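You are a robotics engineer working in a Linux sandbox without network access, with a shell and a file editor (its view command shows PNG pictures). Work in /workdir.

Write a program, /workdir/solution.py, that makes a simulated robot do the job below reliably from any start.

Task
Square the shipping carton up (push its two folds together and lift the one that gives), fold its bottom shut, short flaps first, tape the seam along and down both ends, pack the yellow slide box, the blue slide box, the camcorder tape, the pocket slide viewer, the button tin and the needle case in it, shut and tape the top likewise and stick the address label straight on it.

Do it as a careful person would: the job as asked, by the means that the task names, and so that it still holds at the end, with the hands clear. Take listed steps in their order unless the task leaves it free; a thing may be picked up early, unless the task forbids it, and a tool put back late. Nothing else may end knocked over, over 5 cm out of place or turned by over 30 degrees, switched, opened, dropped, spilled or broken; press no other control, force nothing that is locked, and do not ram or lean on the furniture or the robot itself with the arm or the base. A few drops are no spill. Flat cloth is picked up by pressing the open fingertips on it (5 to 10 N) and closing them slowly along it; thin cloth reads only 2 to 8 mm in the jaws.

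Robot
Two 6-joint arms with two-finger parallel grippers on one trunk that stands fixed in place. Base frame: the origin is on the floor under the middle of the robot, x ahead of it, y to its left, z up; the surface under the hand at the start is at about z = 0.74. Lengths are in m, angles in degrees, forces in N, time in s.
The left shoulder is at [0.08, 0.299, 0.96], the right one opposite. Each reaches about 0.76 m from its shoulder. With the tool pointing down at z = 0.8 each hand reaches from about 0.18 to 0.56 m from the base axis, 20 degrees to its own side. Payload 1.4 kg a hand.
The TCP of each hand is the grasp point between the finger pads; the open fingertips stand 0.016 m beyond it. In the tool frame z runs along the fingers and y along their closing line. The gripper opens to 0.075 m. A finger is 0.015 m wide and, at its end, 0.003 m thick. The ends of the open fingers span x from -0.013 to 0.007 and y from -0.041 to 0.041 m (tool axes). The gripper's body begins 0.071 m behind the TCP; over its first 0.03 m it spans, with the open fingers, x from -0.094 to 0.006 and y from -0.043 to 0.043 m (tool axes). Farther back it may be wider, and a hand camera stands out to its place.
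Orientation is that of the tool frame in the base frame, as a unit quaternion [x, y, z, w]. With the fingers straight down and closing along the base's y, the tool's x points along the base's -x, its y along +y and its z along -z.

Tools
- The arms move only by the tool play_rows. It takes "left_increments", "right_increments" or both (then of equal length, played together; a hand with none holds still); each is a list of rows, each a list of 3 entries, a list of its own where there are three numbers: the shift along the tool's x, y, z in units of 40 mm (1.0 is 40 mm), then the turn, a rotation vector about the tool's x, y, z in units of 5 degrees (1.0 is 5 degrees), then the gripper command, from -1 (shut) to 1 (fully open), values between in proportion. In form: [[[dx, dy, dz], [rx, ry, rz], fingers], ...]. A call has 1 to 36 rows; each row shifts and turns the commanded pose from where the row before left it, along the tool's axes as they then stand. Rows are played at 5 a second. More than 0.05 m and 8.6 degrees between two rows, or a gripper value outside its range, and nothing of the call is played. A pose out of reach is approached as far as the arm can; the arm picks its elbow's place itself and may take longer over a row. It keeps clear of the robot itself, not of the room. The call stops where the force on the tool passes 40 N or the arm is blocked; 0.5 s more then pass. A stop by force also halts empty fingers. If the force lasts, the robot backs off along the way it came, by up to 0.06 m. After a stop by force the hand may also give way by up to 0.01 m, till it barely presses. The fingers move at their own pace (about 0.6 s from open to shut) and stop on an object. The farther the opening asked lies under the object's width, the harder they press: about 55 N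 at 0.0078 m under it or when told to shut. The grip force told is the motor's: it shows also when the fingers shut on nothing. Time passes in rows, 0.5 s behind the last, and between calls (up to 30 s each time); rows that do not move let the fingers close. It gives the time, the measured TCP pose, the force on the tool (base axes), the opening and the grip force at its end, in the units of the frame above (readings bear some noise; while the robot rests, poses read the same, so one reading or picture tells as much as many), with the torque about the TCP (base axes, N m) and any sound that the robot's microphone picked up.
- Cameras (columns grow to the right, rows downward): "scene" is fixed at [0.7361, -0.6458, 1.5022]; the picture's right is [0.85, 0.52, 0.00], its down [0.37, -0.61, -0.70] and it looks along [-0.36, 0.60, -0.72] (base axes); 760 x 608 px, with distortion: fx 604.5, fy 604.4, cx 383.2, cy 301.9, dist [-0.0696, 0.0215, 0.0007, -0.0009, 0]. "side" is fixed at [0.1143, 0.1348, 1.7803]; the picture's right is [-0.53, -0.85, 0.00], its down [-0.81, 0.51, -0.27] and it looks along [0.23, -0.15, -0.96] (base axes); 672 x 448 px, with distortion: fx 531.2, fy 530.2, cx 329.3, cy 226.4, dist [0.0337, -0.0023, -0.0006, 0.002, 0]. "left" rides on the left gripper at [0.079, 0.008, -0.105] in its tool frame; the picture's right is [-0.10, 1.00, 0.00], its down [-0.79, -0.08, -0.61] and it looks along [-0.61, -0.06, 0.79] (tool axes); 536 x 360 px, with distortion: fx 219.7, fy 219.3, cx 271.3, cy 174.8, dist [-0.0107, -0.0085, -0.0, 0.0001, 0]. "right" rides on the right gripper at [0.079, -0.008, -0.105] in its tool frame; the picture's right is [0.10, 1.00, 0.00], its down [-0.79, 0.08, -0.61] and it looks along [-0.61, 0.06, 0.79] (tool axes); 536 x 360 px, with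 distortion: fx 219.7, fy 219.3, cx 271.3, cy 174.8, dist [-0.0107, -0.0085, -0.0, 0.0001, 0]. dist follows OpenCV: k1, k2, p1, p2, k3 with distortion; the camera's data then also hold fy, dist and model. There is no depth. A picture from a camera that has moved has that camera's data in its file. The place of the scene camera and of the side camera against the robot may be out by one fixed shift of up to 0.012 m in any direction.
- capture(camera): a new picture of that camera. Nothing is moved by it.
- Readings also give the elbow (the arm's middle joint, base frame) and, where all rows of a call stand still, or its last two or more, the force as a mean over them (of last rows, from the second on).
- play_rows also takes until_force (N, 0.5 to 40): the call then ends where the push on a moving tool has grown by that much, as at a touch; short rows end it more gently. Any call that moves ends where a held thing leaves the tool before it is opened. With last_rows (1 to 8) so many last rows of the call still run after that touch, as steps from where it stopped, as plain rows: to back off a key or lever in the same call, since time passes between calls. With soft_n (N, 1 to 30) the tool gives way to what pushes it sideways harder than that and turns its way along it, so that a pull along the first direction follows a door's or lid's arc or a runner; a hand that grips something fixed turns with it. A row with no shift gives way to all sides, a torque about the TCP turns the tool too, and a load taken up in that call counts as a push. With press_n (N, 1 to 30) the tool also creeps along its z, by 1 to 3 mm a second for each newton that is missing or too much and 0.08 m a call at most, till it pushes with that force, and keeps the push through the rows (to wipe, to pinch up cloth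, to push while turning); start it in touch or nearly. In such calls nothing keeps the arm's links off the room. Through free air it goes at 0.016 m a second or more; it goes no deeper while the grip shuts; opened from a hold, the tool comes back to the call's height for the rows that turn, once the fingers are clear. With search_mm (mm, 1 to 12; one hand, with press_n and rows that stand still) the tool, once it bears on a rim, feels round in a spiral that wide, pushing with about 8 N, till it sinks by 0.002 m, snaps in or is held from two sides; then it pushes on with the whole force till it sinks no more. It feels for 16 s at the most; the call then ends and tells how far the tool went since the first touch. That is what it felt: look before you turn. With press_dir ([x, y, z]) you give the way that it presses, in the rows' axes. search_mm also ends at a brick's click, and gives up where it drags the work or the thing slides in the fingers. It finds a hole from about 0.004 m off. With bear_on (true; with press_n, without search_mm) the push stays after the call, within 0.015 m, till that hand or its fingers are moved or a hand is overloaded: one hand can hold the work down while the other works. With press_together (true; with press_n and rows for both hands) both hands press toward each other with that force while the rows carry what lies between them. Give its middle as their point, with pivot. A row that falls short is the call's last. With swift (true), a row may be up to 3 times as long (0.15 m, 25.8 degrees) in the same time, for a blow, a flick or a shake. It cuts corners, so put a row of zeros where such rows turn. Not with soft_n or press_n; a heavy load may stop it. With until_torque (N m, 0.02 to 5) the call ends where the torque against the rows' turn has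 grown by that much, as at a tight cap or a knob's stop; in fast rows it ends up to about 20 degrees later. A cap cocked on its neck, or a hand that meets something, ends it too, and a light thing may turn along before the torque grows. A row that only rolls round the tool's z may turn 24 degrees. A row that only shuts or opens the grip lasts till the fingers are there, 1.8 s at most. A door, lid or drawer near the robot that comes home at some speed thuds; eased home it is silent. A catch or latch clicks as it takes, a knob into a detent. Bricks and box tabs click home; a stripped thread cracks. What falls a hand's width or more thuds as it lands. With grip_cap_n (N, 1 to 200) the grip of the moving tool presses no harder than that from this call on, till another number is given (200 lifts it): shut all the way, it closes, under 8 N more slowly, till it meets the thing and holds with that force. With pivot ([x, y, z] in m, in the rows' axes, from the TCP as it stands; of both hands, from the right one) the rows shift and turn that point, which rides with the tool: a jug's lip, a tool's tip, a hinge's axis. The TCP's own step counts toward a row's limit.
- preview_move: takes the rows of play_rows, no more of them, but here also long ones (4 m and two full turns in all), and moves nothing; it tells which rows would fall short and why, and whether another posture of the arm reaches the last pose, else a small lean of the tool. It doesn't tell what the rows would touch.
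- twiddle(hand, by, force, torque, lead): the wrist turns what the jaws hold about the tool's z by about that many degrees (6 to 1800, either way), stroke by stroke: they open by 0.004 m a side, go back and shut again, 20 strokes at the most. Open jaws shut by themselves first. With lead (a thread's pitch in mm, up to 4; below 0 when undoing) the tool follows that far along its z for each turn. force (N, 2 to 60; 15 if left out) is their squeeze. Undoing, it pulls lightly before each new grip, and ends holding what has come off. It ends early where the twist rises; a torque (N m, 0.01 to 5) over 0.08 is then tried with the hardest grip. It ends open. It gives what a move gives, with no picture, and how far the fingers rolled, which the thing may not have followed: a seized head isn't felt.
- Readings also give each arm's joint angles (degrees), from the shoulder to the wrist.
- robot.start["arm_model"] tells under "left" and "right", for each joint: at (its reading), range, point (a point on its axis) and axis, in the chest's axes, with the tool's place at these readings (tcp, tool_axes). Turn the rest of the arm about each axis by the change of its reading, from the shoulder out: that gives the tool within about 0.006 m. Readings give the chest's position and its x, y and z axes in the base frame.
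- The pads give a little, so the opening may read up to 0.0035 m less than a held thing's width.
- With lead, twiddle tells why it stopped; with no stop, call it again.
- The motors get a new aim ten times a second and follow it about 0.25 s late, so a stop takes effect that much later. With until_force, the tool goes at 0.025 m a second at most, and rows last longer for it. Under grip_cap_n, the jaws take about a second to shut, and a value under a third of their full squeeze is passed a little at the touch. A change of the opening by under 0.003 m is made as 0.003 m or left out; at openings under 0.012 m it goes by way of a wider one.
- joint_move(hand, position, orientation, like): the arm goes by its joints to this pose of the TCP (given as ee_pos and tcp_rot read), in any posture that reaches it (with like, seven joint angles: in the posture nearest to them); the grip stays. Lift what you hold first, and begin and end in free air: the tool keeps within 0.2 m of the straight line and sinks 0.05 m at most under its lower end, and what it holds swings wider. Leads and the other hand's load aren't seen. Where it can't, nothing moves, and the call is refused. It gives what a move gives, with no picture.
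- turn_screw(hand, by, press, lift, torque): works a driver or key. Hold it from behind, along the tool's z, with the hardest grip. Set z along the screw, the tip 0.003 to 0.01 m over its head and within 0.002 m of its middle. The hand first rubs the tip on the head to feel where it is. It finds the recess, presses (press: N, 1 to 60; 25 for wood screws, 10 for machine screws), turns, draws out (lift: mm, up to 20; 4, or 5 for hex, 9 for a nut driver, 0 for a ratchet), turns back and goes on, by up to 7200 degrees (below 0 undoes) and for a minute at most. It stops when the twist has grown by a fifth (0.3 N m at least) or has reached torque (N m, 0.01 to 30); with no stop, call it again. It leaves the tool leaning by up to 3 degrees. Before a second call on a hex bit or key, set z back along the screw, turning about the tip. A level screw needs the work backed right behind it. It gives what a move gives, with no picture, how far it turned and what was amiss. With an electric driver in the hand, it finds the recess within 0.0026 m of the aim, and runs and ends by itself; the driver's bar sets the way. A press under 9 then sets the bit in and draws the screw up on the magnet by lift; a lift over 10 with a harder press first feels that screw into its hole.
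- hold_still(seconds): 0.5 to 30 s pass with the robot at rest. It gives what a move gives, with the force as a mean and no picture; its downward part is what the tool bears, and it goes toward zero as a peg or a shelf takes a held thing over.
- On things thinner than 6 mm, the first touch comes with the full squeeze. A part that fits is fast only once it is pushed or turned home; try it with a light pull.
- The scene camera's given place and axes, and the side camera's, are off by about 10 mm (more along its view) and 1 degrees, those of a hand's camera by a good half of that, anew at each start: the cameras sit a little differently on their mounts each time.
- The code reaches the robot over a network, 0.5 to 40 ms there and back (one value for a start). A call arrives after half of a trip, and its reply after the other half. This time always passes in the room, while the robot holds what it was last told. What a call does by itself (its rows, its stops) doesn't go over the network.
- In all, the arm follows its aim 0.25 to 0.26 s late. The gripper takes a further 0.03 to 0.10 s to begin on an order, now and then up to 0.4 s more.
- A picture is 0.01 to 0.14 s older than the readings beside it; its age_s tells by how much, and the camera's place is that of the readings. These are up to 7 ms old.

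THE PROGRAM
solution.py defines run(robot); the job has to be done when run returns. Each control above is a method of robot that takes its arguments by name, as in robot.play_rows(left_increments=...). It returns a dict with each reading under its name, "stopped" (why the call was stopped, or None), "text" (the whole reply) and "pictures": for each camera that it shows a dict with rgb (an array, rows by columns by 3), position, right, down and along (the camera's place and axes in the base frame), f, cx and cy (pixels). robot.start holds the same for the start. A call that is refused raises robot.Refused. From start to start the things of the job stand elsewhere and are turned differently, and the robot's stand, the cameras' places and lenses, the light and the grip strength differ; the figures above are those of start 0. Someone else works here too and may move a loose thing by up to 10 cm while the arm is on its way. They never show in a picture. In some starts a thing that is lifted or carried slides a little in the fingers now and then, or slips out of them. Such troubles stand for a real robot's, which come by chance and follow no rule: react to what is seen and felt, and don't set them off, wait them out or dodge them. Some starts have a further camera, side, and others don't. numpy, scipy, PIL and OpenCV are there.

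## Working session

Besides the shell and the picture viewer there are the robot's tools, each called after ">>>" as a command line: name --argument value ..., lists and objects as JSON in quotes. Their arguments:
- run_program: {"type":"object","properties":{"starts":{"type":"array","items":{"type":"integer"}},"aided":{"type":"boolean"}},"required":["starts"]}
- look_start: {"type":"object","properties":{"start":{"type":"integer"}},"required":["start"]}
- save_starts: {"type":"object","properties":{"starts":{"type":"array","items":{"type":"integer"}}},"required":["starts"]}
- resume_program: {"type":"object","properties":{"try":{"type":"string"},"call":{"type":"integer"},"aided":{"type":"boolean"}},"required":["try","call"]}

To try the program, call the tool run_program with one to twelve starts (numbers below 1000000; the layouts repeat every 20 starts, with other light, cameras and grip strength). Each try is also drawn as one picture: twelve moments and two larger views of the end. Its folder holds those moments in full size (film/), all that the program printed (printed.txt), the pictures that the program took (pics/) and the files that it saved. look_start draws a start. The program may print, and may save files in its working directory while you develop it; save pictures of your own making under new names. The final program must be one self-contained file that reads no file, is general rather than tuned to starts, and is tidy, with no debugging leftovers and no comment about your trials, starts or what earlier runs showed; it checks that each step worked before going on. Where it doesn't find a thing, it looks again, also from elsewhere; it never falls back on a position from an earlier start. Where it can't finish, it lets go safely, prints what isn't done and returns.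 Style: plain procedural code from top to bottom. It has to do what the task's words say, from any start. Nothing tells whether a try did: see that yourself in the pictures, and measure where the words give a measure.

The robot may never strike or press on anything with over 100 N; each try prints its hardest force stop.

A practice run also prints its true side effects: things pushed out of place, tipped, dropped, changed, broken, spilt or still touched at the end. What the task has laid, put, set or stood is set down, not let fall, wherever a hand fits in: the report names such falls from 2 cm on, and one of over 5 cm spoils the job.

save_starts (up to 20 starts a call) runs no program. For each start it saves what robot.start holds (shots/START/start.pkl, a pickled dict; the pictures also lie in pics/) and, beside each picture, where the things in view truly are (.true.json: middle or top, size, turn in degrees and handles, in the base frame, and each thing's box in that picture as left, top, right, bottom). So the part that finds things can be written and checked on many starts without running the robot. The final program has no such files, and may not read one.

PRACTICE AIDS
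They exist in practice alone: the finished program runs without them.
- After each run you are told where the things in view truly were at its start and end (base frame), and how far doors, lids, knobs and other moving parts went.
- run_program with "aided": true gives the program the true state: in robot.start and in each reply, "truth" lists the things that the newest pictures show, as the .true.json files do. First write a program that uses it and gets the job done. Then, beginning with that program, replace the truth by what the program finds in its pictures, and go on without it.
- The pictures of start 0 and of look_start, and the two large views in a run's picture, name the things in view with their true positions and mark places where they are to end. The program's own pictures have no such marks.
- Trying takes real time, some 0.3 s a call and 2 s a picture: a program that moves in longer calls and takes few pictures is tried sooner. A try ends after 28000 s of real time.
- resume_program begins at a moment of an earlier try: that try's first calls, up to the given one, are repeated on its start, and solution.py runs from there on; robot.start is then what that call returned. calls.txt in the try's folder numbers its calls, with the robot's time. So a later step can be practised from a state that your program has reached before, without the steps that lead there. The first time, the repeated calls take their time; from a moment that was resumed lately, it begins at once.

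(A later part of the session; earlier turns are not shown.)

```bash
cd /workdir && cat src/run.py
```

```text
# ---------------------------------------------------------------- the job

def get_ready():
    """Learn the arms' and cameras' errors, find the things and choose the places to work at."""
    pictures = survey()
    calibrate(pictures)
    S['flat'] = flat = find_all(pictures)
    S['turned'], S['gun home'] = 0, S['things']['tape gun']
    S['bay'] = np.interp(flat[1, 3], [-0.11, 0, 0.16, 0.3], [-0.1, -0.065, -0.065, 0.075])
    S['far'] = max(-0.1, flat[1, 3] - 0.265)
    yaw, y = np.clip(heading(S['things']['address label']), -5, 5), S['bay'] - 0.315
    STAND[0] = placed(0, 0, 0.77, yaw), STAND[0][1]
    S['gun aside'] = placed(0.256 - y * np.radians(yaw), y, LEVELS['tape gun'], angle_of(y + 0.255, 0.2) + 98)


def open_carton():
    clear_bench(max(S['flat'][1, 3] + 0.125, S['bay'] + 0.145), 0.15)
    mark('clear')  #D
    square_up(S['flat'])


def stand_on_flaps():
    y = max(S['bay'], S['gun home'][1, 3] + 0.24)
    clear_bench(y + 0.14)
    stand_up(placed(0.35, y, ON_FLAPS, -62))
    persist(shift_gun, S['gun aside'])
    find_carton({}, *HANDS)


def fold_shut():
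    level = (ON_FLAPS, ON_BOTTOM)[S['turned']]
    fold_shorts(placed((0.34, 0.37)[S['turned']], S['bay'], level, -62))
    mark('shorts')  #D
    start_long()
    drag(placed(0.44, S['far'], level, (-48, -52)[S['turned']]))
    mark('started')  #D
    fold_long()


def stand_on_bottom():
    clear_bench(S['bay'] + 0.135)
    turn_over()
    S['turned'], S['skew'] = 1, 0
    find_carton({}, *HANDS)
    stand_up(placed(0.325, S['bay'], ON_BOTTOM, -58))
    find_carton({}, 'left')


def put_label_on():
    clear_of_gun = S['gun home'][1, 3] + 0.22
    if S['carton'][1, 3] < clear_of_gun - 0.01:
        shove(clear_of_gun)
    take_label()
    stick_label()


def tidy_up():
    travel('left', PARK['left'], OPEN)
    for _ in range(3):
        persist(shift_gun, S['gun home'])
        require(find('tape gun', 'right'), 'the tape gun is nowhere to be seen')
        far, angle = distance(S['things']['tape gun'], S['gun home'])
        if far < 0.025 and angle < 12:
            return travel('right', PARK['right'])
    raise Failed('the tape gun does not stay in its place')


def let_be():
    """Take the pushes off, put back what is carried and bring the hands clear."""
    for hand in HANDS[::-1]:
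        with suppress(Failed, S['robot'].Refused):
            ease_off(hand)
    for hand in HANDS[::-1]:
        with suppress(Failed, S['robot'].Refused):
            if hand in S['carried']:
                go(hand, shifted(pose(hand), 0, 0, 0.04), speed=0.08)
                travel(hand, shifted(S['taken at'], 0, 0, 0.05))
                lower(hand, shifted(S['taken at'], 0, 0, 0.003), 0.045)
                unload(hand)
            let_go(hand, gap=width(hand) + 0.02)
            travel(hand, PARK[hand])


def run(robot):
    todo = [('find the things', get_ready), ('square the carton up', open_carton), ('stand it up', stand_on_flaps),
            ('fold the bottom shut', fold_shut), ('tape the bottom', tape_seam), ('turn the carton over', stand_on_bottom),
            ('pack the goods', pack), ('fold the top shut', fold_shut), ('tape the top', tape_seam),
            ('stick the label on', put_label_on), ('put the tape gun back', tidy_up)]
    begin(robot)
    todo = start(robot, todo)  #D
    try:
        while todo:
            todo[0][1]()
            check(NAMES[todo[0][0]])  #D
            del todo[0]
    except (Failed, robot.Refused) as trouble:
        failed(trouble)  #D
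        say(f'Stopped: {trouble}. Not done: ' + ', '.join(task for task, _ in todo) + '.')
        let_be()
```

```bash
cd /workdir && sed -n 1,370p src/job.py
```

```text
# ---------------------------------------------------------------- small moves

def drawn_back(T, by):
    return T @ frame([0, 0, -by])


def height(hand):
    return apply(pose(hand), S['contact'][hand])[2]


def held_up(hand):
    return height(hand) - apply(S['goal'][hand], S['contact'][hand])[2]


def lower(hand, T, by):
    """Go down to the pose from so far above it, and tell whether nothing was met on the way."""
    for z in np.linspace(by, 0, int(by / 0.011) + 2)[1:]:
        stopped = go(hand, shifted(T, 0, 0, z), speed=0.05)
        if stopped or (pose(hand)[2, 3] > T[2, 3] + z + 0.006 and pushing(hand)[2] < -6):
            note(f'met at {z}')  #D
            return z < 0.001
    return True


def ease_off(hand):
    relax(hand)
    go(hand, pose(hand), least=4)


def persist(step, *details):
    """Do the step, and begin it again if what it carries slips out of the hand."""
    for _ in range(3):
        with suppress(Slipped):
            return step(*details)
        for hand in HANDS:
            ease_off(hand)
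            go(hand, shifted(pose(hand), 0, 0, 0.04), speed=0.08, grip_cap_n=200)
    return step(*details)


def hover(hand, name, above, grip):
    """Go over the thing, and follow it if it has been moved meanwhile."""
    for _ in range(4):
        before = S['things'][name]
        travel(hand, above(before), grip)
        there = S['goal'][hand]
        require(find(name, hand), f'the {name} is nowhere to be seen')
        if distance(before, S['things'][name])[0] < 0.02 and distance(there, S['goal'][hand])[0] < 0.01:
            del S['solids'][name]
            return S['things'][name]
    raise Failed(f'the {name} cannot be made out')


def approach(spots, grip, folds):
    """Bring the hands to their spots in the carton's frame, and follow it if it has been moved meanwhile."""
    for _ in range(4):
        before = S['carton']
        for hand, T in spots.items():
            travel(hand, before @ T, grip)
        seen = find_carton(folds, *spots)
        if distance(before, S['carton'])[0] < 0.02:
            return seen
    raise Failed('the carton cannot be made out')


def take_flap(hand, before, hold):
    S['contact'][hand] = np.zeros(3)
    travel(hand, before, opening(0.04))
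    go(hand, hold, speed=0.08, exact=True)
    fingers(hand, SHUT)
    note('take')  #D
    require(0.0008 < width(hand) < 0.008, 'the hand did not get hold of a flap')


def let_go(hand, *way, gap=0.03):
    fingers(hand, opening(gap))
    relax(hand)
    go(hand, list(way) or drawn_back(S['goal'][hand], 0.06), speed=0.12)


# ---------------------------------------------------------------- squaring the carton up

def press_down(hand, T, force):
    go(hand, T, speed=0.03)
    go(hand, T, push={hand: -force * Z}, least=3)
    return height(hand)


def lift_fold(flat, sweep):
    """Pin the lower wall by the strip of its flap that shows, push the right fold toward it and lift that fold."""
    S['contact'] = {'left': vec(0.006, 0.003, 0.016), 'right': vec(0, -0.0375, 0.016)}
    floor = dict.fromkeys(HANDS, BOARD)
    slant = turn(X, -np.interp(flat[1, 3], [-0.125, -0.095, 0.08], [57, 48, 25])) @ aim(0, -8)

    def pin(x, z):
        return flat @ tip([x, -0.012, floor['left'] + z], slant, S['contact']['left'])

    def pad(y, z, lean):
        return flat @ tip([0.111, y, floor['right'] + z], turn(X, lean) @ aim(), S['contact']['right'])

    travel('left', pin(0.143, 0.035), SHUT)
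    travel('right', pad(-0.266, 0.07, 8), OPEN)
    first, flat = flat, find_flat(flat)
    if distance(first, flat)[0] > 0.015:
        return flat
    settle(HANDS, 0.002)
    go('right', pad(-0.267, 0.02, 8), speed=0.1, exact=True)
    floor['right'] = press_down('right', pad(-0.267, 0, 9), 4)
    floor['left'] = press_down('left', pin(0.143, 0), 16)
    go('left', pin(0.143, 0), least=2)
    for x in (0.141, 0.137, 0.132, 0.127, 0.122, 0.118, 0.115):
        track({'left': pin(x, sweep)})
        print('sweep', x, apply(inverse(flat) @ pose('left'), S['contact']['left']) - floor['left'] * Z)  #D
    rise = press_down('left', pin(0.113, 0.002), 16) - floor['left']
    print('rise', round(rise, 4), apply(inverse(flat) @ pose('left'), S['contact']['left']), floor)  #D
    for y in (-0.258, -0.252, -0.247, -0.243, -0.241, -0.24, -0.24, -0.24):
        track({'right': pad(y, 0.002, 17)}, most=7)
        if pushing('right')[1] > 4:
            break
    note('pin', 'left', 'scene')  #D
    if rise < 0.0055 and pushing('right')[1] > 3:
        relax('right')
        arc = [(a, -0.107 - 0.147 * np.cos(np.radians(a)), 0.147 * np.sin(np.radians(a)) - 0.003)
               for a in (2, 6, 12, 20, 30, 40, 50, 58)]
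        for a, y, z in arc:
            move({'left': S['goal']['left'], 'right': pad(y, z, min(28, 15 + a))}, speed=0.05, least=3,
                 push={'left': [-1, -5, -16], 'right': [0, 5 if a < 3 else 7, 0]})
        note('lifted', 'scene')  #D
        move({'left': S['goal']['left'], 'right': [pad(y - 0.006, z, 28) for _, y, z in arc[:2:-1]]}, speed=0.06,
             push={'left': [0, 0, -16]})
    relax('right')
    go('right', [shifted(S['goal']['right'], 0, -0.018, 0.004), pad(-0.275, 0.11, 10)], speed=0.1)
    go('left', S['goal']['left'], least=3)
    relax('left')
    go('left', [pin(0.125, 0.02), pin(0.125, 0.09)], speed=0.1)
    shift_frame(frame([0, 0, BOARD - 0.001 - min(np.mean(list(floor.values())), floor['left'] + 0.001)]))
    return flat


def square_up(flat):
    """Open the flat carton into a tube that lies on its front wall."""
    S['skew'] = -88
    for sweep in (0.0075, 0.0075, 0.009, 0.0065, 0.008):
        flat = find_flat(lift_fold(flat, sweep))
        if S['skew'] > -80:
            mark('open')  #D
            return push_folds(flat)
    raise Failed('the flat carton would not open')


def push_folds(flat):
    """Push the two folds together and past square, so that the creases keep the tube open."""
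    S['contact'] = dict.fromkeys(HANDS, TIP)
    away = vec(0.07, -np.clip(flat[1, 3], 0.08, 0.145))

    def both(a, slack=0.0):
        share = 1 if S['skew'] > -60 else np.clip((a - 35) / 55, 0, 1)
        x, y = away * share
        c, s = np.cos(np.radians(a)), np.sin(np.radians(a))
        out, up = max(0.15 * c, 0.128 * c), min(0.15 * s - 0.016, 0.128 * s)
        low, lean = np.interp(a, [25, 50, 70], [0.002, 0.006, 0.011]), 54 if S['skew'] > -60 else np.interp(a, [40, 120], [10, 54])
        return {'left': flat @ tip([x, y + 0.116 + slack / 2, BOARD + low], turn(X, -lean) @ aim(0, 8 * share)),
                'right': flat @ tip([x, y - 0.118 - out - slack, BOARD + up],
                                    turn(X, np.interp(a, [15, 60], [8, 0])) @ aim(0, 15 * share))}

    beside = {hand: shifted(both(15)[hand], 0, 0.008 * SIDE[hand], 0.001) for hand in HANDS}
    move({hand: shifted(beside[hand], 0, 0, 0.08) for hand in HANDS}, grip=dict.fromkeys(HANDS, SHUT))
    settle(HANDS, 0.002)
    move(beside, speed=0.08)
    note('beside', 'scene')  #D
    set_carton(flat @ frame([*away, ON_SIDE], LYING))
    for angles, seconds in (((25, 35, 50, 65, 85, 105, 131), 6), ((65, 85, 105, 134), 20), ((65, 85, 105, 137), 30)):
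        for a in angles:
            move(both(a), speed=0.07, push={'left': [0, -3.5, -2 * (a < 40)], 'right': [0, 3.5, -a / 50]}, least=3)
        S['reply'] = S['robot'].hold_still(seconds=seconds)
        note('over', 'scene')  #D
        S['skew'] = -5
        move({hand: [both(a, 0.004)[hand] for a in range(125, 50, -10)] for hand in HANDS}, speed=0.06)
        find_carton({}, 'right', doubt=10)
        if S['skew'] > -11:
            break
    move({'left': [shifted(S['goal']['left'], 0, 0.015, 0.03), shifted(S['goal']['left'], 0, 0.04, 0.16)],
          'right': shifted(S['goal']['right'], 0, -0.08, 0.07)}, speed=0.15)
    find_carton({}, *HANDS)
    require(abs(S['skew']) < 18, 'the carton did not stay square')


def stand_up(goal, tries=4):
    """Take the lying carton by its upper flap and stand it on its far end."""
    require(tries, 'the lying carton cannot be made out')
    aside = crease('back', S['skew']) @ inverse(HINGES['back'])
    C = S['carton'] @ aside
    hold, edge = frame([0.01, WIDE, 0.105], aim(0, 45)), apply(C, [0, -WIDE, BOARD - goal[2, 3]])

    def tipped(a):
        return frame(edge, turn(C[:3, 0], -a)) @ frame(-edge) @ C

    first = frame((C @ hold)[:3, 3], (tipped(26) @ hold)[:3, :3])
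    S['contact']['left'] = np.zeros(3)
    S['solids']['carton'] = (C @ frame([-0.02, 0, 0]), (0.13, WIDE, HIGH + FLAP))
    before = shifted(first, C[:3, :3] @ vec(-0.025, 0, 0.04))
    travel('right', PARK['right'])
    travel('left', shifted(before, 0.01, 0, 0.065), opening(0.07))
    there = S['carton']
    find_carton({}, 'left')
    if distance(there, S['carton'])[0] > 0.015:
        return stand_up(goal, tries - 1)
    go('left', [shifted(before, 0, 0, 0.045), before, first], speed=0.06)
    go('left', tipped(26) @ hold, opening(0.008), speed=0.08)
    fingers('left', SHUT)
    note('tipped', 'scene', 'left')  #D
    require(0.0008 < width('left') < 0.008, 'the hand did not get hold of the lying carton')
    halfway = frame([*(C[:2, 3] + goal[:2, 3]) / 2, tipped(60)[2, 3] + 0.01], tipped(60)[:3, :3])
    go('left', [halfway @ hold, shifted(goal, 0, 0, 0.02) @ hold], speed=0.1, spin=30, exact=True)
    go('left', shifted(goal, 0, 0, -0.001) @ hold, speed=0.03)
    let_go('left')
    set_carton(goal @ inverse(aside))


def turn_over():
    """Pinch the carton's ends near its front wall, so that it swings onto its back as it is lifted."""
    S['contact'] = dict.fromkeys(HANDS, TIP)
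    slant = {'left': aim(30, 50, -45), 'right': aim(np.interp(heading(S['carton']), [-44, -24], [125, 106]), 58, 40)}

    def pinch(T, out=0.0):
        return {h: T @ tip([-SIDE[h] * (0.116 + out), 0, 0], slant[h]) for h in HANDS}

    def carry(T, force=7, **options):
        move(pinch(T), push={h: force * SIDE[h] * T[:3, 0] for h in HANDS}, **options)

    approach(pinch(frame([0, -0.052, 0.008]), 0.03), SHUT, FOLDED)
    axle = S['carton'] @ frame([0, -0.052, -0.012])
    down = placed(0.39, S['bay'], ON_SIDE + 0.052, -85)
    move(pinch(axle, 0.01), speed=0.08)
    settle(HANDS, 0.002)
    carry(axle, least=4)
    note('pinched', 'scene')  #D
    carry(shifted(between(axle, down, 0.3), -0.015, 0, 0.088), speed=0.08)
    note('hung', 'scene')  #D
    carry(shifted(down, -0.02, 0, 0.04), speed=0.08)
    carry(shifted(down, 0, 0, -0.002), speed=0.05)
    note('laid', 'scene')  #D
    carry(down, 0, least=3)
    move({h: [pinch(down, 0.03)[h], shifted(pinch(down, 0.05)[h], 0, 0, 0.06)] for h in HANDS}, speed=0.1)
    set_carton(down @ frame([0, 0, -0.052], turn(X, 90)) @ frame([0, 0, -0.012]))


# ---------------------------------------------------------------- folding the flaps

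def fold_short(hand, R, along, most):
    """Fold the short flap on the hand's side well in, while the other hand holds the front flap."""
    mate = HANDS[hand == 'left']
    S['contact'][hand] = TIP

    def on(a, out=0.004):
        point = [np.interp(a, [40, 110], [along, along / 2]), -out, 0.057]
        return tip(apply(flap(hand, a), point), S['carton'][:3, :3] @ R)

    travel(hand, shifted(on(0, 0.045), 0, 0, 0.01), SHUT)
    go(hand, on(0, 0.025), speed=0.08, exact=True)
    a, force = -20, 2.5
    for _ in range(12):
        push = force * flap(hand, a + 15)[:3, 1]
        move({hand: on(min(a + 22, most)), mate: S['goal'][mate]}, push={hand: push, mate: push * [-1, -1, 0] - 2 * Z},
             speed=0.07, least=2)
        _, inward, up = apply(inverse(flap(hand)) @ pose(hand), TIP)
        a, before = angle_of(inward, up) + 4, a
        note(f'{hand} a{a:.0f} r{np.hypot(inward, up) * 1000:.0f} F{force}', *['scene'] * (a < before + 12 or a > most - 10 or before < 15 < a).item())  #D
        if a > most - 10 or np.hypot(inward, up) > 0.085:
            break
        force = min(force + 2, 11) if a < before + 12 else max(force - 1.5, 5.5)
    S['reply'] = S['robot'].hold_still(seconds=7)
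    back = [on(0.8 * a, 0.006), on(0.5 * a, 0.008), shifted(on(0.37 * a, 0.01), 0, 0, 0.045)]
    move({hand: back, mate: S['goal'][mate]}, speed=0.1)
    return a > most - 10


def end_of(name, a):
    """The left hand's hold on the end of a long flap."""
    way = 1 if name == 'front' else -1
    return flap(name, a) @ frame([-0.092 * way, 0, 0.052], aim(90 - 90 * way, 67 if name == 'front' else 55))


def fold_shorts(near):
    hold = frame([-0.05, 0, 0.057], aim(0, 45))
    approach({'left': drawn_back(HINGES['front'] @ hold, 0.06)}, opening(0.04), {})
    take_flap('left', drawn_back(flap('front') @ hold, 0.06), flap('front') @ hold)
    set_carton(near)
    go('left', flap('front') @ hold, speed=0.06)
    find_carton({}, 'right')
    require(any(fold_short('right', aim(90, 6), along, 108) for along in (-0.056, -0.06, -0.05)), 'the right flap jams')
    find_carton({'right': 60}, 'right')
    hold = flap('front', -5) @ frame([0.085, 0, 0.048], aim(180, 10))
    beside = shifted(hold, S['carton'][:3, :3] @ vec(0.06, 0, 0.015))
    take_flap('right', beside, hold)
    let_go('left')
    require(any(fold_short('left', aim(-10, 40, -15), along, 102) for along in (0.03, 0.04)), 'the left flap jams')
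    find_carton(CREASED, 'left')
    take_flap('left', drawn_back(end_of('front', 0), 0.06), end_of('front', 0))
    let_go('right', beside)


def start_long():
    """The right hand lies along both short flaps, or the first long one would jam on their edges."""
    def iron(x, z, lean=40):
        return S['carton'] @ tip([x, 0.017, z], aim(180, lean, 180), [-0.007, 0, 0.016])

    for x, force in ((-0.047, 5), (-0.043, 7), (-0.051, 9)):
        find_carton(CREASED, 'right')
        S['contact']['right'] = vec(-0.04, 0, -0.017)
        travel('right', iron(-0.058, 0.135, 30), SHUT)
        go('right', iron(x - 0.011, 0.095, 26), speed=0.08, exact=True)
        go('right', iron(x, 0.056, 26), push={'right': -3 * Z}, speed=0.05)
        note('toe', 'left')  #D
        go('right', [iron(x, 0.047, 36), iron(-0.056, 0.042)], push={'right': -force * Z}, speed=0.03)
        note('iron', 'scene', 'left')  #D
        if held_up('right') < 0.016:
            bend('front', (14, 28, 46), 5)
            if held_up('left') < 0.012 and width('left') < 0.006:
                break
            bend('front', (20, 0), 0)
        go('right', iron(-0.058, 0.135, 30), speed=0.08)
    else:
        raise Failed('the front flap jams on the short ones')
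    relax('right')
    go('right', [iron(-0.058, 0.075), S['carton'] @ tip([-0.04, 0.02, 0.15], aim(155, 45, 160))], speed=0.1)


def drag(far):
    """Take the carton by its front flap to where the tape gun has room to go round it."""
    travel('right', S['carton'] @ tip([0.1, -0.07, 0.16], aim(100, 35)))
    ahead = far
    for _ in range(3):
        set_carton(ahead)
        go('left', end_of('front', 46), speed=0.06)
        set_carton(far)
        travel('right', on_front(46, 0.06))
        find_carton({'left': 88, 'right': 88, 'front': 44}, 'right')
        lag = np.r_[(far - S['carton'])[:3, 3], heading(far) - heading(S['carton'])]
        if np.linalg.norm(lag[:2]) < 0.009 and abs(lag[3]) < 2.5:
            break
        ahead = nudged(ahead, np.clip(lag, [-0.025, -0.025, 0, -6], [0.025, 0.025, 0, 6]))


def on_front(a, out=0.004):
    return tip(apply(flap('front', a), [0.04, -out, 0.057]), S['carton'][:3, :3] @ aim(90, 35))


def bend(name, angles, force):
    """Fold the long flap that the left hand holds, bearing down so that the carton does not tip."""
    go('left', [end_of(name, a) for a in angles], push={'left': -force * Z}, spin=25)
    note(f'{name}{angles[-1]}', 'scene')  #D


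def fold_long():
    """The right fingertips keep the front flap down on the short ones while the back flap is folded over them."""
    S['contact']['right'] = TIP
    bend('front', (46,), 7)
    bend('front', (58, 72), 8)
    go('right', shifted(on_front(70), 0, 0, 0.012), speed=0.08, exact=True)
    go('right', on_front(70), speed=0.04)
    move({'left': S['goal']['left'], 'right': on_front(71)}, push={'right': -8 * Z}, least=5)
    note('shared', 'scene')  #D
    relax('left')
    free = shifted(S['goal']['left'], -0.005 * flap('front', 72)[:3, 1])
    go('left', free, opening(0.016), wait=1)
    go('left', drawn_back(free, 0.06), speed=0.1)
    note('alone', 'scene')  #D
```

```bash
cd /workdir && sed -n 370,730p src/job.py
```

```text
    note('alone', 'scene')  #D
    go('right', on_front(90, 0.002), push={'right': -15 * Z}, speed=0.02)
    find_carton({'left': 90, 'right': 90, 'front': 86}, 'left')
    go('left', drawn_back(end_of('front', 75), 0.06), speed=0.08)
    take_flap('left', drawn_back(end_of('back', 0), 0.06), end_of('back', 0))
    bend('back', (14, 28, 46), 6)
    bend('back', (58, 72), 8)
    S['reply'] = S['robot'].hold_still(seconds=6)
    bend('back', (55, 40), 0)
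    let_go('left', gap=0.025)
    go('right', [on_front(65), on_front(55, 0.02)], speed=0.08)
    set_carton(S['carton'], 0.11)
    S['folds'] = {'left': 88, 'right': 88, 'front': 50, 'back': 40}
    travel('right', PARK['right'])


def on_seam(z):
    """The open left hand with a finger over each long flap, in the carton's frame."""
    return tip([-0.018, 0, z], aim(0, np.interp(z, [0.05, 0.13], [33, 40])))


def hold_shut():
    S['contact']['left'] = TIP
    approach({'left': on_seam(0.13)}, OPEN, S['folds'])
    go('left', S['carton'] @ on_seam(0.1), speed=0.08, exact=True)
    go('left', S['carton'] @ on_seam(0.082), speed=0.04)
    go('left', S['carton'] @ on_seam(0.049), push={'left': -22 * Z}, speed=0.02)
    note('seam', 'scene')  #D
    require(height('left') < S['carton'][2, 3] + 0.06, 'the long flaps do not go down')


# ---------------------------------------------------------------- taping

def take_gun(hold):
    G = hover('right', 'tape gun', lambda G: shifted(G @ hold, 0, 0, 0.09), opening(0.056))
    go('right', shifted(G @ hold, 0, 0, 0.012), speed=0.08, exact=True)
    go('right', G @ hold, speed=0.03)
    fingers('right', SHUT)
    require(0.016 < width('right') < 0.026, 'the hand did not get hold of the tape gun')
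    hold_gun(hold)
    S['taken at'] = G @ hold
    go('right', shifted(G @ hold, 0, 0, 0.04), speed=0.08)
    return G


def hold_gun(hold):
    S['gun hold'] = hold
    S['load']['right'] = 5 * Z, apply(inverse(hold), [0.02, 0, 0])
    S['contact']['right'] = apply(inverse(hold), ROLLER)
    S['carried']['right'] = np.c_[apply(inverse(hold), GUN_BALLS[:, :3]), GUN_BALLS[:, 3]]


def lay_gun(G):
    hold = G @ S['gun hold']
    go('right', shifted(hold, 0, 0, 0.035), speed=0.1, exact=True)
    lower('right', shifted(hold, 0, 0, 0.003), 0.032)
    unload('right')
    go('right', S['goal']['right'], least=2)
    let_go('right', shifted(hold, 0, 0, 0.08), gap=0.05)
    set_thing('tape gun', G)


def shift_gun(goal):
    """Move the gun over the table, turning it where it lay at first, clear of the label."""
    G = take_gun(TURNING_GRIP)
    aside = S['gun aside']
    go('right', placed(aside[0, 3], S['gun home'][1, 3], G[2, 3] + 0.04, heading(aside)) @ TURNING_GRIP, speed=0.12)
    lay_gun(goal)


def lay_tape():
    """One strip: up the right end, along the seam and down the left end, where the blade cuts it."""
    def gun(x, z, dip):
        R = turn(Y, dip) @ turn(X, 90)
        return S['carton'] @ frame(vec(x, 0, z) - R @ ROLLER, R) @ S['gun hold']

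    def roller():
        return apply(inverse(S['carton']) @ pose('right'), S['contact']['right'])

    def roll(steps, force):
        for x, z, dip in steps:
            track({'right': gun(x, z, dip)}, push={'right': S['carton'][:3, :3] @ force}, speed=0.06, most=6)
            rolled((x, z, dip))  #D
            require(np.linalg.norm(roller() - [x, 0, z]) < 0.035, 'the carton gave way under the tape gun')

    hold_shut()
    set_carton(S['carton'], HIGH)
    G = take_gun(TAPING_GRIP)
    go('right', shifted(G @ TAPING_GRIP, 0, 0, 0.15), speed=0.12)
    swing({'right': gun(0.18, 0.04, 105)}, speed=0.15, spin=30)
    hold_gun(find_gun_in_hand())
    find_carton(FOLDED, *HANDS)
    go('right', gun(0.138, 0, 106), speed=0.08, exact=True)
    mark('gun')  #D
    roll([(0.124, -0.002, 108)], -6.5 * X)
    set_carton(S['carton'] @ frame(np.clip(roller()[0] - 0.125, -0.008, 0.008) * X), HIGH)
    roll([(0.124, z, 108) for z in (0.008, 0.02, 0.032, 0.04)], -7 * X)
    roll([(0.122, 0.05, 108)], -2 * X)
    roll([(0.118, 0.064, 105), (0.108, 0.066, 105)], 0 * X)
    for _ in range(4):
        roll([(0.101, 0.065, 103)], 0 * X)
        if abs(roller()[0] - 0.101) < 0.003:
            break
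    roll([(x, 0.062, 100) for x in np.linspace(0.1, 0.04, 6)], -8 * Z)
    note('cells', 'scene')  #D

    # The tape now keeps the flaps shut, and the left hand holds the carton from beside the seam.
    S['folds'] = FOLDED
    edge = S['carton'] @ tip([-0.04, 0.054, 0.05], aim(-35, 55, -50))
    go('left', S['carton'] @ on_seam(0.05), least=3)
    go('left', [S['carton'] @ shifted(on_seam(0.075), -0.02, 0, 0), shifted(edge, 0, 0, 0.025)], SHUT, speed=0.1, exact=True)
    go('left', edge, push={'left': -4 * Z}, speed=0.05)
    go('left', edge, push={'left': -20 * Z}, least=4)
    note('edge', 'scene')  #D
    roll([(x, 0.062, np.interp(x, [-0.06, 0.035], [35, 100])) for x in np.linspace(0.02, -0.103, 9)], -8 * Z)
    roll([(-0.108, 0.062, 35)], -2 * Z)
    roll([(-0.12, 0.063, 35), (-0.13, 0.054, 35), (-0.13, 0.042, 35)], 0 * X)
    roll([(-0.124, 0.038, 34)], 2.5 * X)
    roll([(-0.124, z, 33) for z in (0.036, 0.038, 0.03, 0.02, 0.01, 0.002)], 7 * X)
    note('wall2', 'scene')  #D
    roll([(-0.124, 0.002, dip) for dip in (42, 50, 58)], 7 * X)
    relax('right')
    go('right', gun(-0.15, 0.004, 40), speed=0.06)
    go('left', edge, least=4)
    go('left', shifted(edge, 0, 0, 0.04), speed=0.1)
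    mark('taped')  #D
    travel('left', PARK['left'], OPEN)
    go('right', [gun(-0.15, 0.1, 40), gun(0.02, 0.1, 90), gun(0.16, 0.09, 100)], speed=0.15)
    swing({'right': shifted(S['gun aside'] @ S['gun hold'], 0, 0, 0.15)}, speed=0.15, spin=30)
    hold_gun(find_gun_in_hand())
    lay_gun(S['gun aside'])


def view_of_end():
    """The pose in reach from which the right hand's camera best sees the carton's right end and its top."""
    eye = S['mount']['right'][:3, 3]
    poses = np.array([tip([LONG, 0, HIGH], aim(yaw, lean), eye + far * unit([-0.35, aside, 1])) for far in (0.22, 0.27, 0.32)
                      for yaw in range(30, 141, 10) for lean in range(5, 56, 10) for aside in (-0.6, -0.3, 0, 0.3, 0.6)])
    rays = poses[:, :3] @ np.r_[eye, 1] - (LONG, 0, HIGH)
    facing, poses = rays[:, ::2].min(1) / np.linalg.norm(rays, axis=1), S['carton'] @ poses
    return poses[np.argmax(merit('right', poses[:, None], S['solids'].values(), 0.1) + 3 * facing)]


def tape_seam():
    """Tape the seam, look at it from both ends, and go over it again if the tape has not taken everywhere."""
    for _ in range(3):
        persist(lay_tape)
        travel('left', S['carton'] @ tip([-0.15, 0.02, 0.13], aim(0, 42)), OPEN)
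        travel('right', view_of_end(), OPEN)
        pictures = views(*HANDS)
        find_carton(FOLDED, pictures=pictures)
        if taped(pictures):
            return
    say('Not done: some of the seam still looks bare after three strips of tape.')


def shove(y):
    """Push the shut carton along its seam with two fingertips, till its middle is so far to the left."""
    def against(x):
        return tip([x, 0, 0.022], turn(X, 12) @ aim(180, 8, 180))

    S['contact']['right'] = TIP
    travel('left', PARK['left'])
    approach({'right': shifted(against(0.15), 0, 0, 0.055)}, OPEN, FOLDED)
    C = S['carton']
    by = (C[1, 3] - y) / C[1, 0]
    go('right', C @ against(0.135), speed=0.1, exact=True)
    track({'right': [C @ against(x) for x in np.linspace(0.12, 0.112 - by, 6)]}, speed=0.05, most=8)
    relax('right')
    go('right', [C @ against(0.14 - by), shifted(C @ against(0.15 - by), 0, 0, 0.055)], speed=0.1)
    set_carton(C @ frame([-by, 0, 0]), HIGH)
    find_carton(FOLDED, 'right')


# ---------------------------------------------------------------- packing

def corners(name):
    return BULK[name][1] * [(x, y, z) for x in (-1, 1) for y in (-1, 1) for z in (-1, 1)]


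def best_hold(name, G):
    """The left hand's hold on a thing that leaves most reach and room and, if it can, suits its place in the carton."""
    size, _, lean, _ = GOODS[name]
    step = {'button tin': 15, 'pocket slide viewer': 90}.get(name, 180)
    point = [0.022 if step == 180 else 0.006, 0, 0.004 - size[2] / 2]
    ways = [(yaw, more, side) for yaw in range(0, 360, step) for side in (-14, -7, 0, 7, 14)
            for more in range(-60, 41, 10) if -25 < lean + more < 58]
    holds = np.array([placed(0, 0, 0.0006 * abs(side), yaw) @ tip(point, turn(X, side) @ aim(0, lean + more))
                      for yaw, more, side in ways])
    paths = np.stack([shifted(G, 0, 0, z) @ holds for z in (0, 0.025, 0.06)], 1)
    others = [solid for other, solid in S['solids'].items() if other != name]
    unsuited = np.minimum(np.square(ways), 650) @ [0, 0.003, 0.004]
    return holds[np.argmax(merit('left', paths, others, size[1] + 0.018) - unsuited - 0.005 * np.abs(ways)[:, 1])]


def pick(name):
    size = GOODS[name][0]
    S['contact']['left'] = TIP
    for _ in range(4):
        G = hover('left', name, lambda G: shifted(G @ best_hold(name, G), 0, 0, 0.06), opening(size[1] + 0.024))
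        hold = best_hold(name, G)
        go('left', shifted(G @ hold, 0, 0, size[2] + 0.006), speed=0.08, exact=True)
        if lower('left', G @ hold, size[2] + 0.006):
            fingers('left', SHUT, grip_cap_n=25)
            note('pick', 'left')  #D
            if size[1] - 0.009 < width('left') < size[1] + 0.009:
                hold, S['taken at'] = inverse(G) @ pose('left'), pose('left')
                S['carried']['left'] = np.c_[apply(inverse(hold), 0.7 * corners(name)), np.full(8, 0.014)]
                go('left', shifted(S['goal']['left'], 0, 0, 0.05), speed=0.1)
                return hold
        let_go('left', shifted(S['goal']['left'], 0, 0, 0.05), gap=0.075)
    raise Failed(f'the hand did not get hold of the {name}')


def release(*way):
    unload('left')
    fingers('left', opening(width('left') + 0.009), grip_cap_n=200)
    relax('left')
    go('left', way, speed=0.1)


def lay_aside(name, hold, border):
    """Lay the held thing down beyond the border, where it has room and is easy to reach."""
    G = S['things'][name]
    spots = frame(apply(S['flat'], grid(-0.05, 0.17, border + 0.052, 0.335, LEVELS[name] + 0.002, 0.01).reshape(-1, 3)), G[:3, :3])
    others = list(S['solids'].values())
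    free = room(balls('left', joints_for('left', spots @ hold), width('left') + 0.02), others)
    worth = merit('left', np.stack([spots, frame(0.045 * Z) @ spots], 1) @ hold, others) + 60 * np.minimum(free, 0.04)
    T = spots[np.argmax(worth - 40 * (spots[:, 0, 3] - 0.38) ** 2)] @ hold
    go('left', shifted(T, 0, 0, 0.045), speed=0.12, exact=True)
    lower('left', T, 0.045)
    release(shifted(T, 0, 0, 0.045))
    set_thing(name, T @ inverse(hold))


def clear_bench(beyond, fold=0.0):
    """Set goods farther to the left that lie where the carton is going to be, or where the hand goes to its left fold."""
    border = beyond - S['flat'][1, 3]
    for _ in range(8):
        pictures, near = look_round('left'), []
        for name in GOODS:
            locate(name, pictures)
            x, y, _ = apply(inverse(S['flat']) @ S['things'][name], corners(name)).T
            if y.min() < border or (y.min() < fold and x.min() < 0.03 and x.max() > -0.03):
                near.append(name)
        if not near:
            return
        persist(lambda: lay_aside(near[0], pick(near[0]), max(border, 0.15)))
    raise Failed('the goods keep lying in the way of the carton')


def stow(name):
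    """Lower the thing between the upright flaps onto its place, the hand leaning clear of the long walls."""
    _, row, lean, below = GOODS[name]
    for _ in range(3):
        hold = pick(name)
        if abs(np.degrees(np.arcsin(-hold[2, 0])) - lean) < 25:
            break
        lay_aside(name, hold, 0.05)
    else:
        raise Failed(f'the {name} cannot be taken so that it fits in')

    def inside(z, lean, share):
        x = np.interp(lean, [5, 20, 36], [0.012, 0.035, 0.06])
        return frame([x, 0.032 * row * share, z], turn(X, 14 * row * share) @ aim(0, lean))

    floor = 0.011 - HIGH + (GOODS[below][0][2] if below else 0)
    depth = floor - apply(inside(0, lean, 1) @ inverse(hold), corners(name))[:, 2].min()
    way = [inside(0.165, max(lean, 22), 0.3), inside(0.1, max(lean, 16), 0.7), inside(max(0.035, depth + 0.02), lean, 1)]
    travel('left', S['carton'] @ way[0])
    find_carton({}, 'left')
    way = [S['carton'] @ T for T in way]
    T = S['carton'] @ inside(depth, lean, 1)
    with suppress(Slipped):
        go('left', way, speed=0.1, exact=True)
        lower('left', T, way[-1][2, 3] - T[2, 3])
    note('stow', 'left', 'scene')  #D
    release(*way[::-1])


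def pack():
    outside = list(GOODS)
    for _ in range(3):
        for name in outside:
            persist(stow, name)
            mark(name.split()[0])  #D
        find_carton({}, 'left')
        pictures = look_round('left')
        outside = [name for name in GOODS if locate(name, pictures, sure=1.33)]
        if not outside:
            return
    raise Failed(f'the {outside[0]} does not stay in the carton')


# ---------------------------------------------------------------- labelling

def label_pinch(x, z, tilt):
    """The right hand with its jaws above and below the label's near end, in the label's axes."""
    slant = np.interp(S['middle'], [0.1, 0.19], [-42, -35])
    return tip([x, -0.006, z], turn(Y, tilt) @ turn(Z, slant) @ aim(0, 90, 90))


def take_label():
    S['contact']['right'] = TIP
    tilt = np.interp(np.linalg.norm((S['things']['address label'][:3, 3] - SHOULDERS['right'])[:2]), [0.34, 0.39], [54, 45])
    for deeper in (0, 0.004, 0.008):
        L = hover('right', 'address label', lambda L: L @ label_pinch(-0.08, 0.025, tilt + 3), opening(0.044))
        go('right', L @ label_pinch(-0.085, 0.001, tilt), speed=0.06, exact=True)
        go('right', L @ label_pinch(-0.062, 0.001, tilt), speed=0.05)
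        track({'right': [L @ label_pinch(x + deeper, 0.001, tilt) for x in (-0.05, -0.043, -0.041)]}, speed=0.04, most=5)
        note('label', 'right', 'scene')  #D
        go('right', L @ label_pinch(deeper - 0.038, 0.014, tilt), opening(0.01), speed=0.04)
        fingers('right', SHUT)
        go('right', [L @ label_pinch(-0.025, 0.06, 48), L @ label_pinch(0.01, 0.13, 48)], speed=0.05)
        note('peeled', 'right', 'scene')  #D
        set_thing('address label', L)
        if width('right') > 0.0002 or not find('address label', 'right'):
            return
    raise Failed('the hand did not get hold of the label')


def dab(hand, spots):
    for T in spots:
        go(hand, shifted(T, 0, 0, 0.018), speed=0.08)
        press_down(hand, T, 8)
        go(hand, T, least=3)
        go(hand, shifted(T, 0, 0, 0.018), speed=0.08)


def stick_label():
    """Lay the hanging label on from its far end, hold it down while the fingers come off its glue, and press it on."""
    def thumb(x):
        return top @ tip([x, 0, -0.001], aim(180, 35))

    ahead = placed(-0.003, -0.003, HIGH + 0.003, 180)
    travel('right', S['carton'] @ ahead @ label_pinch(-0.02, 0.12, 40))
    find_carton(FOLDED, 'right')
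    top = S['carton'] @ ahead
    go('right', top @ label_pinch(-0.018, 0.095, 35), speed=0.06, exact=True)
    note('over', 'right', 'scene')  #D
    go('right', [top @ label_pinch(x, z, 35) for x, z in ((-0.018, 0.068), (-0.03, 0.045), (-0.038, 0.02), (-0.039, 0.012))],
       speed=0.04)
    note('laid', 'right', 'scene')  #D
    S['contact']['left'] = TIP
    travel('left', shifted(thumb(0.02), 0, 0, 0.04), SHUT)
    press_down('left', thumb(0.02), 12)
    go('right', top @ label_pinch(-0.04, 0.02, 35), opening(0.012), speed=0.03)
    go('right', [top @ label_pinch(-0.085, 0.02, 35), top @ label_pinch(-0.09, 0.06, 50)], speed=0.04)
    note('out', 'right', 'scene')  #D
    go('right', top @ label_pinch(-0.04, 0.05, 60), SHUT, speed=0.08)
    dab('right', [top @ label_pinch(x, 0, 60) for x in (-0.024, -0.046)])
    note('pressed', 'scene')  #D
    travel('right', PARK['right'], OPEN)
    go('left', thumb(0.02), least=3)
    go('left', shifted(thumb(0.02), 0, 0, 0.018), speed=0.08)
    dab('left', [thumb(-0.002), thumb(0.045)])
    go('left', shifted(thumb(0.05), 0, 0, 0.06), OPEN, speed=0.1)
    pictures = views('left')
    by, support = fit(rigid([LOOKS['address label'][1][0]], top), (0.012, 0.008, 0.001, 5), pictures)
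    saw('address label', pictures, nudged(top, by), support); print('    LABEL', by)  #D
    require(support > 0.4 and abs(by[3]) < 10, 'the label does not lie straight on the carton')
```

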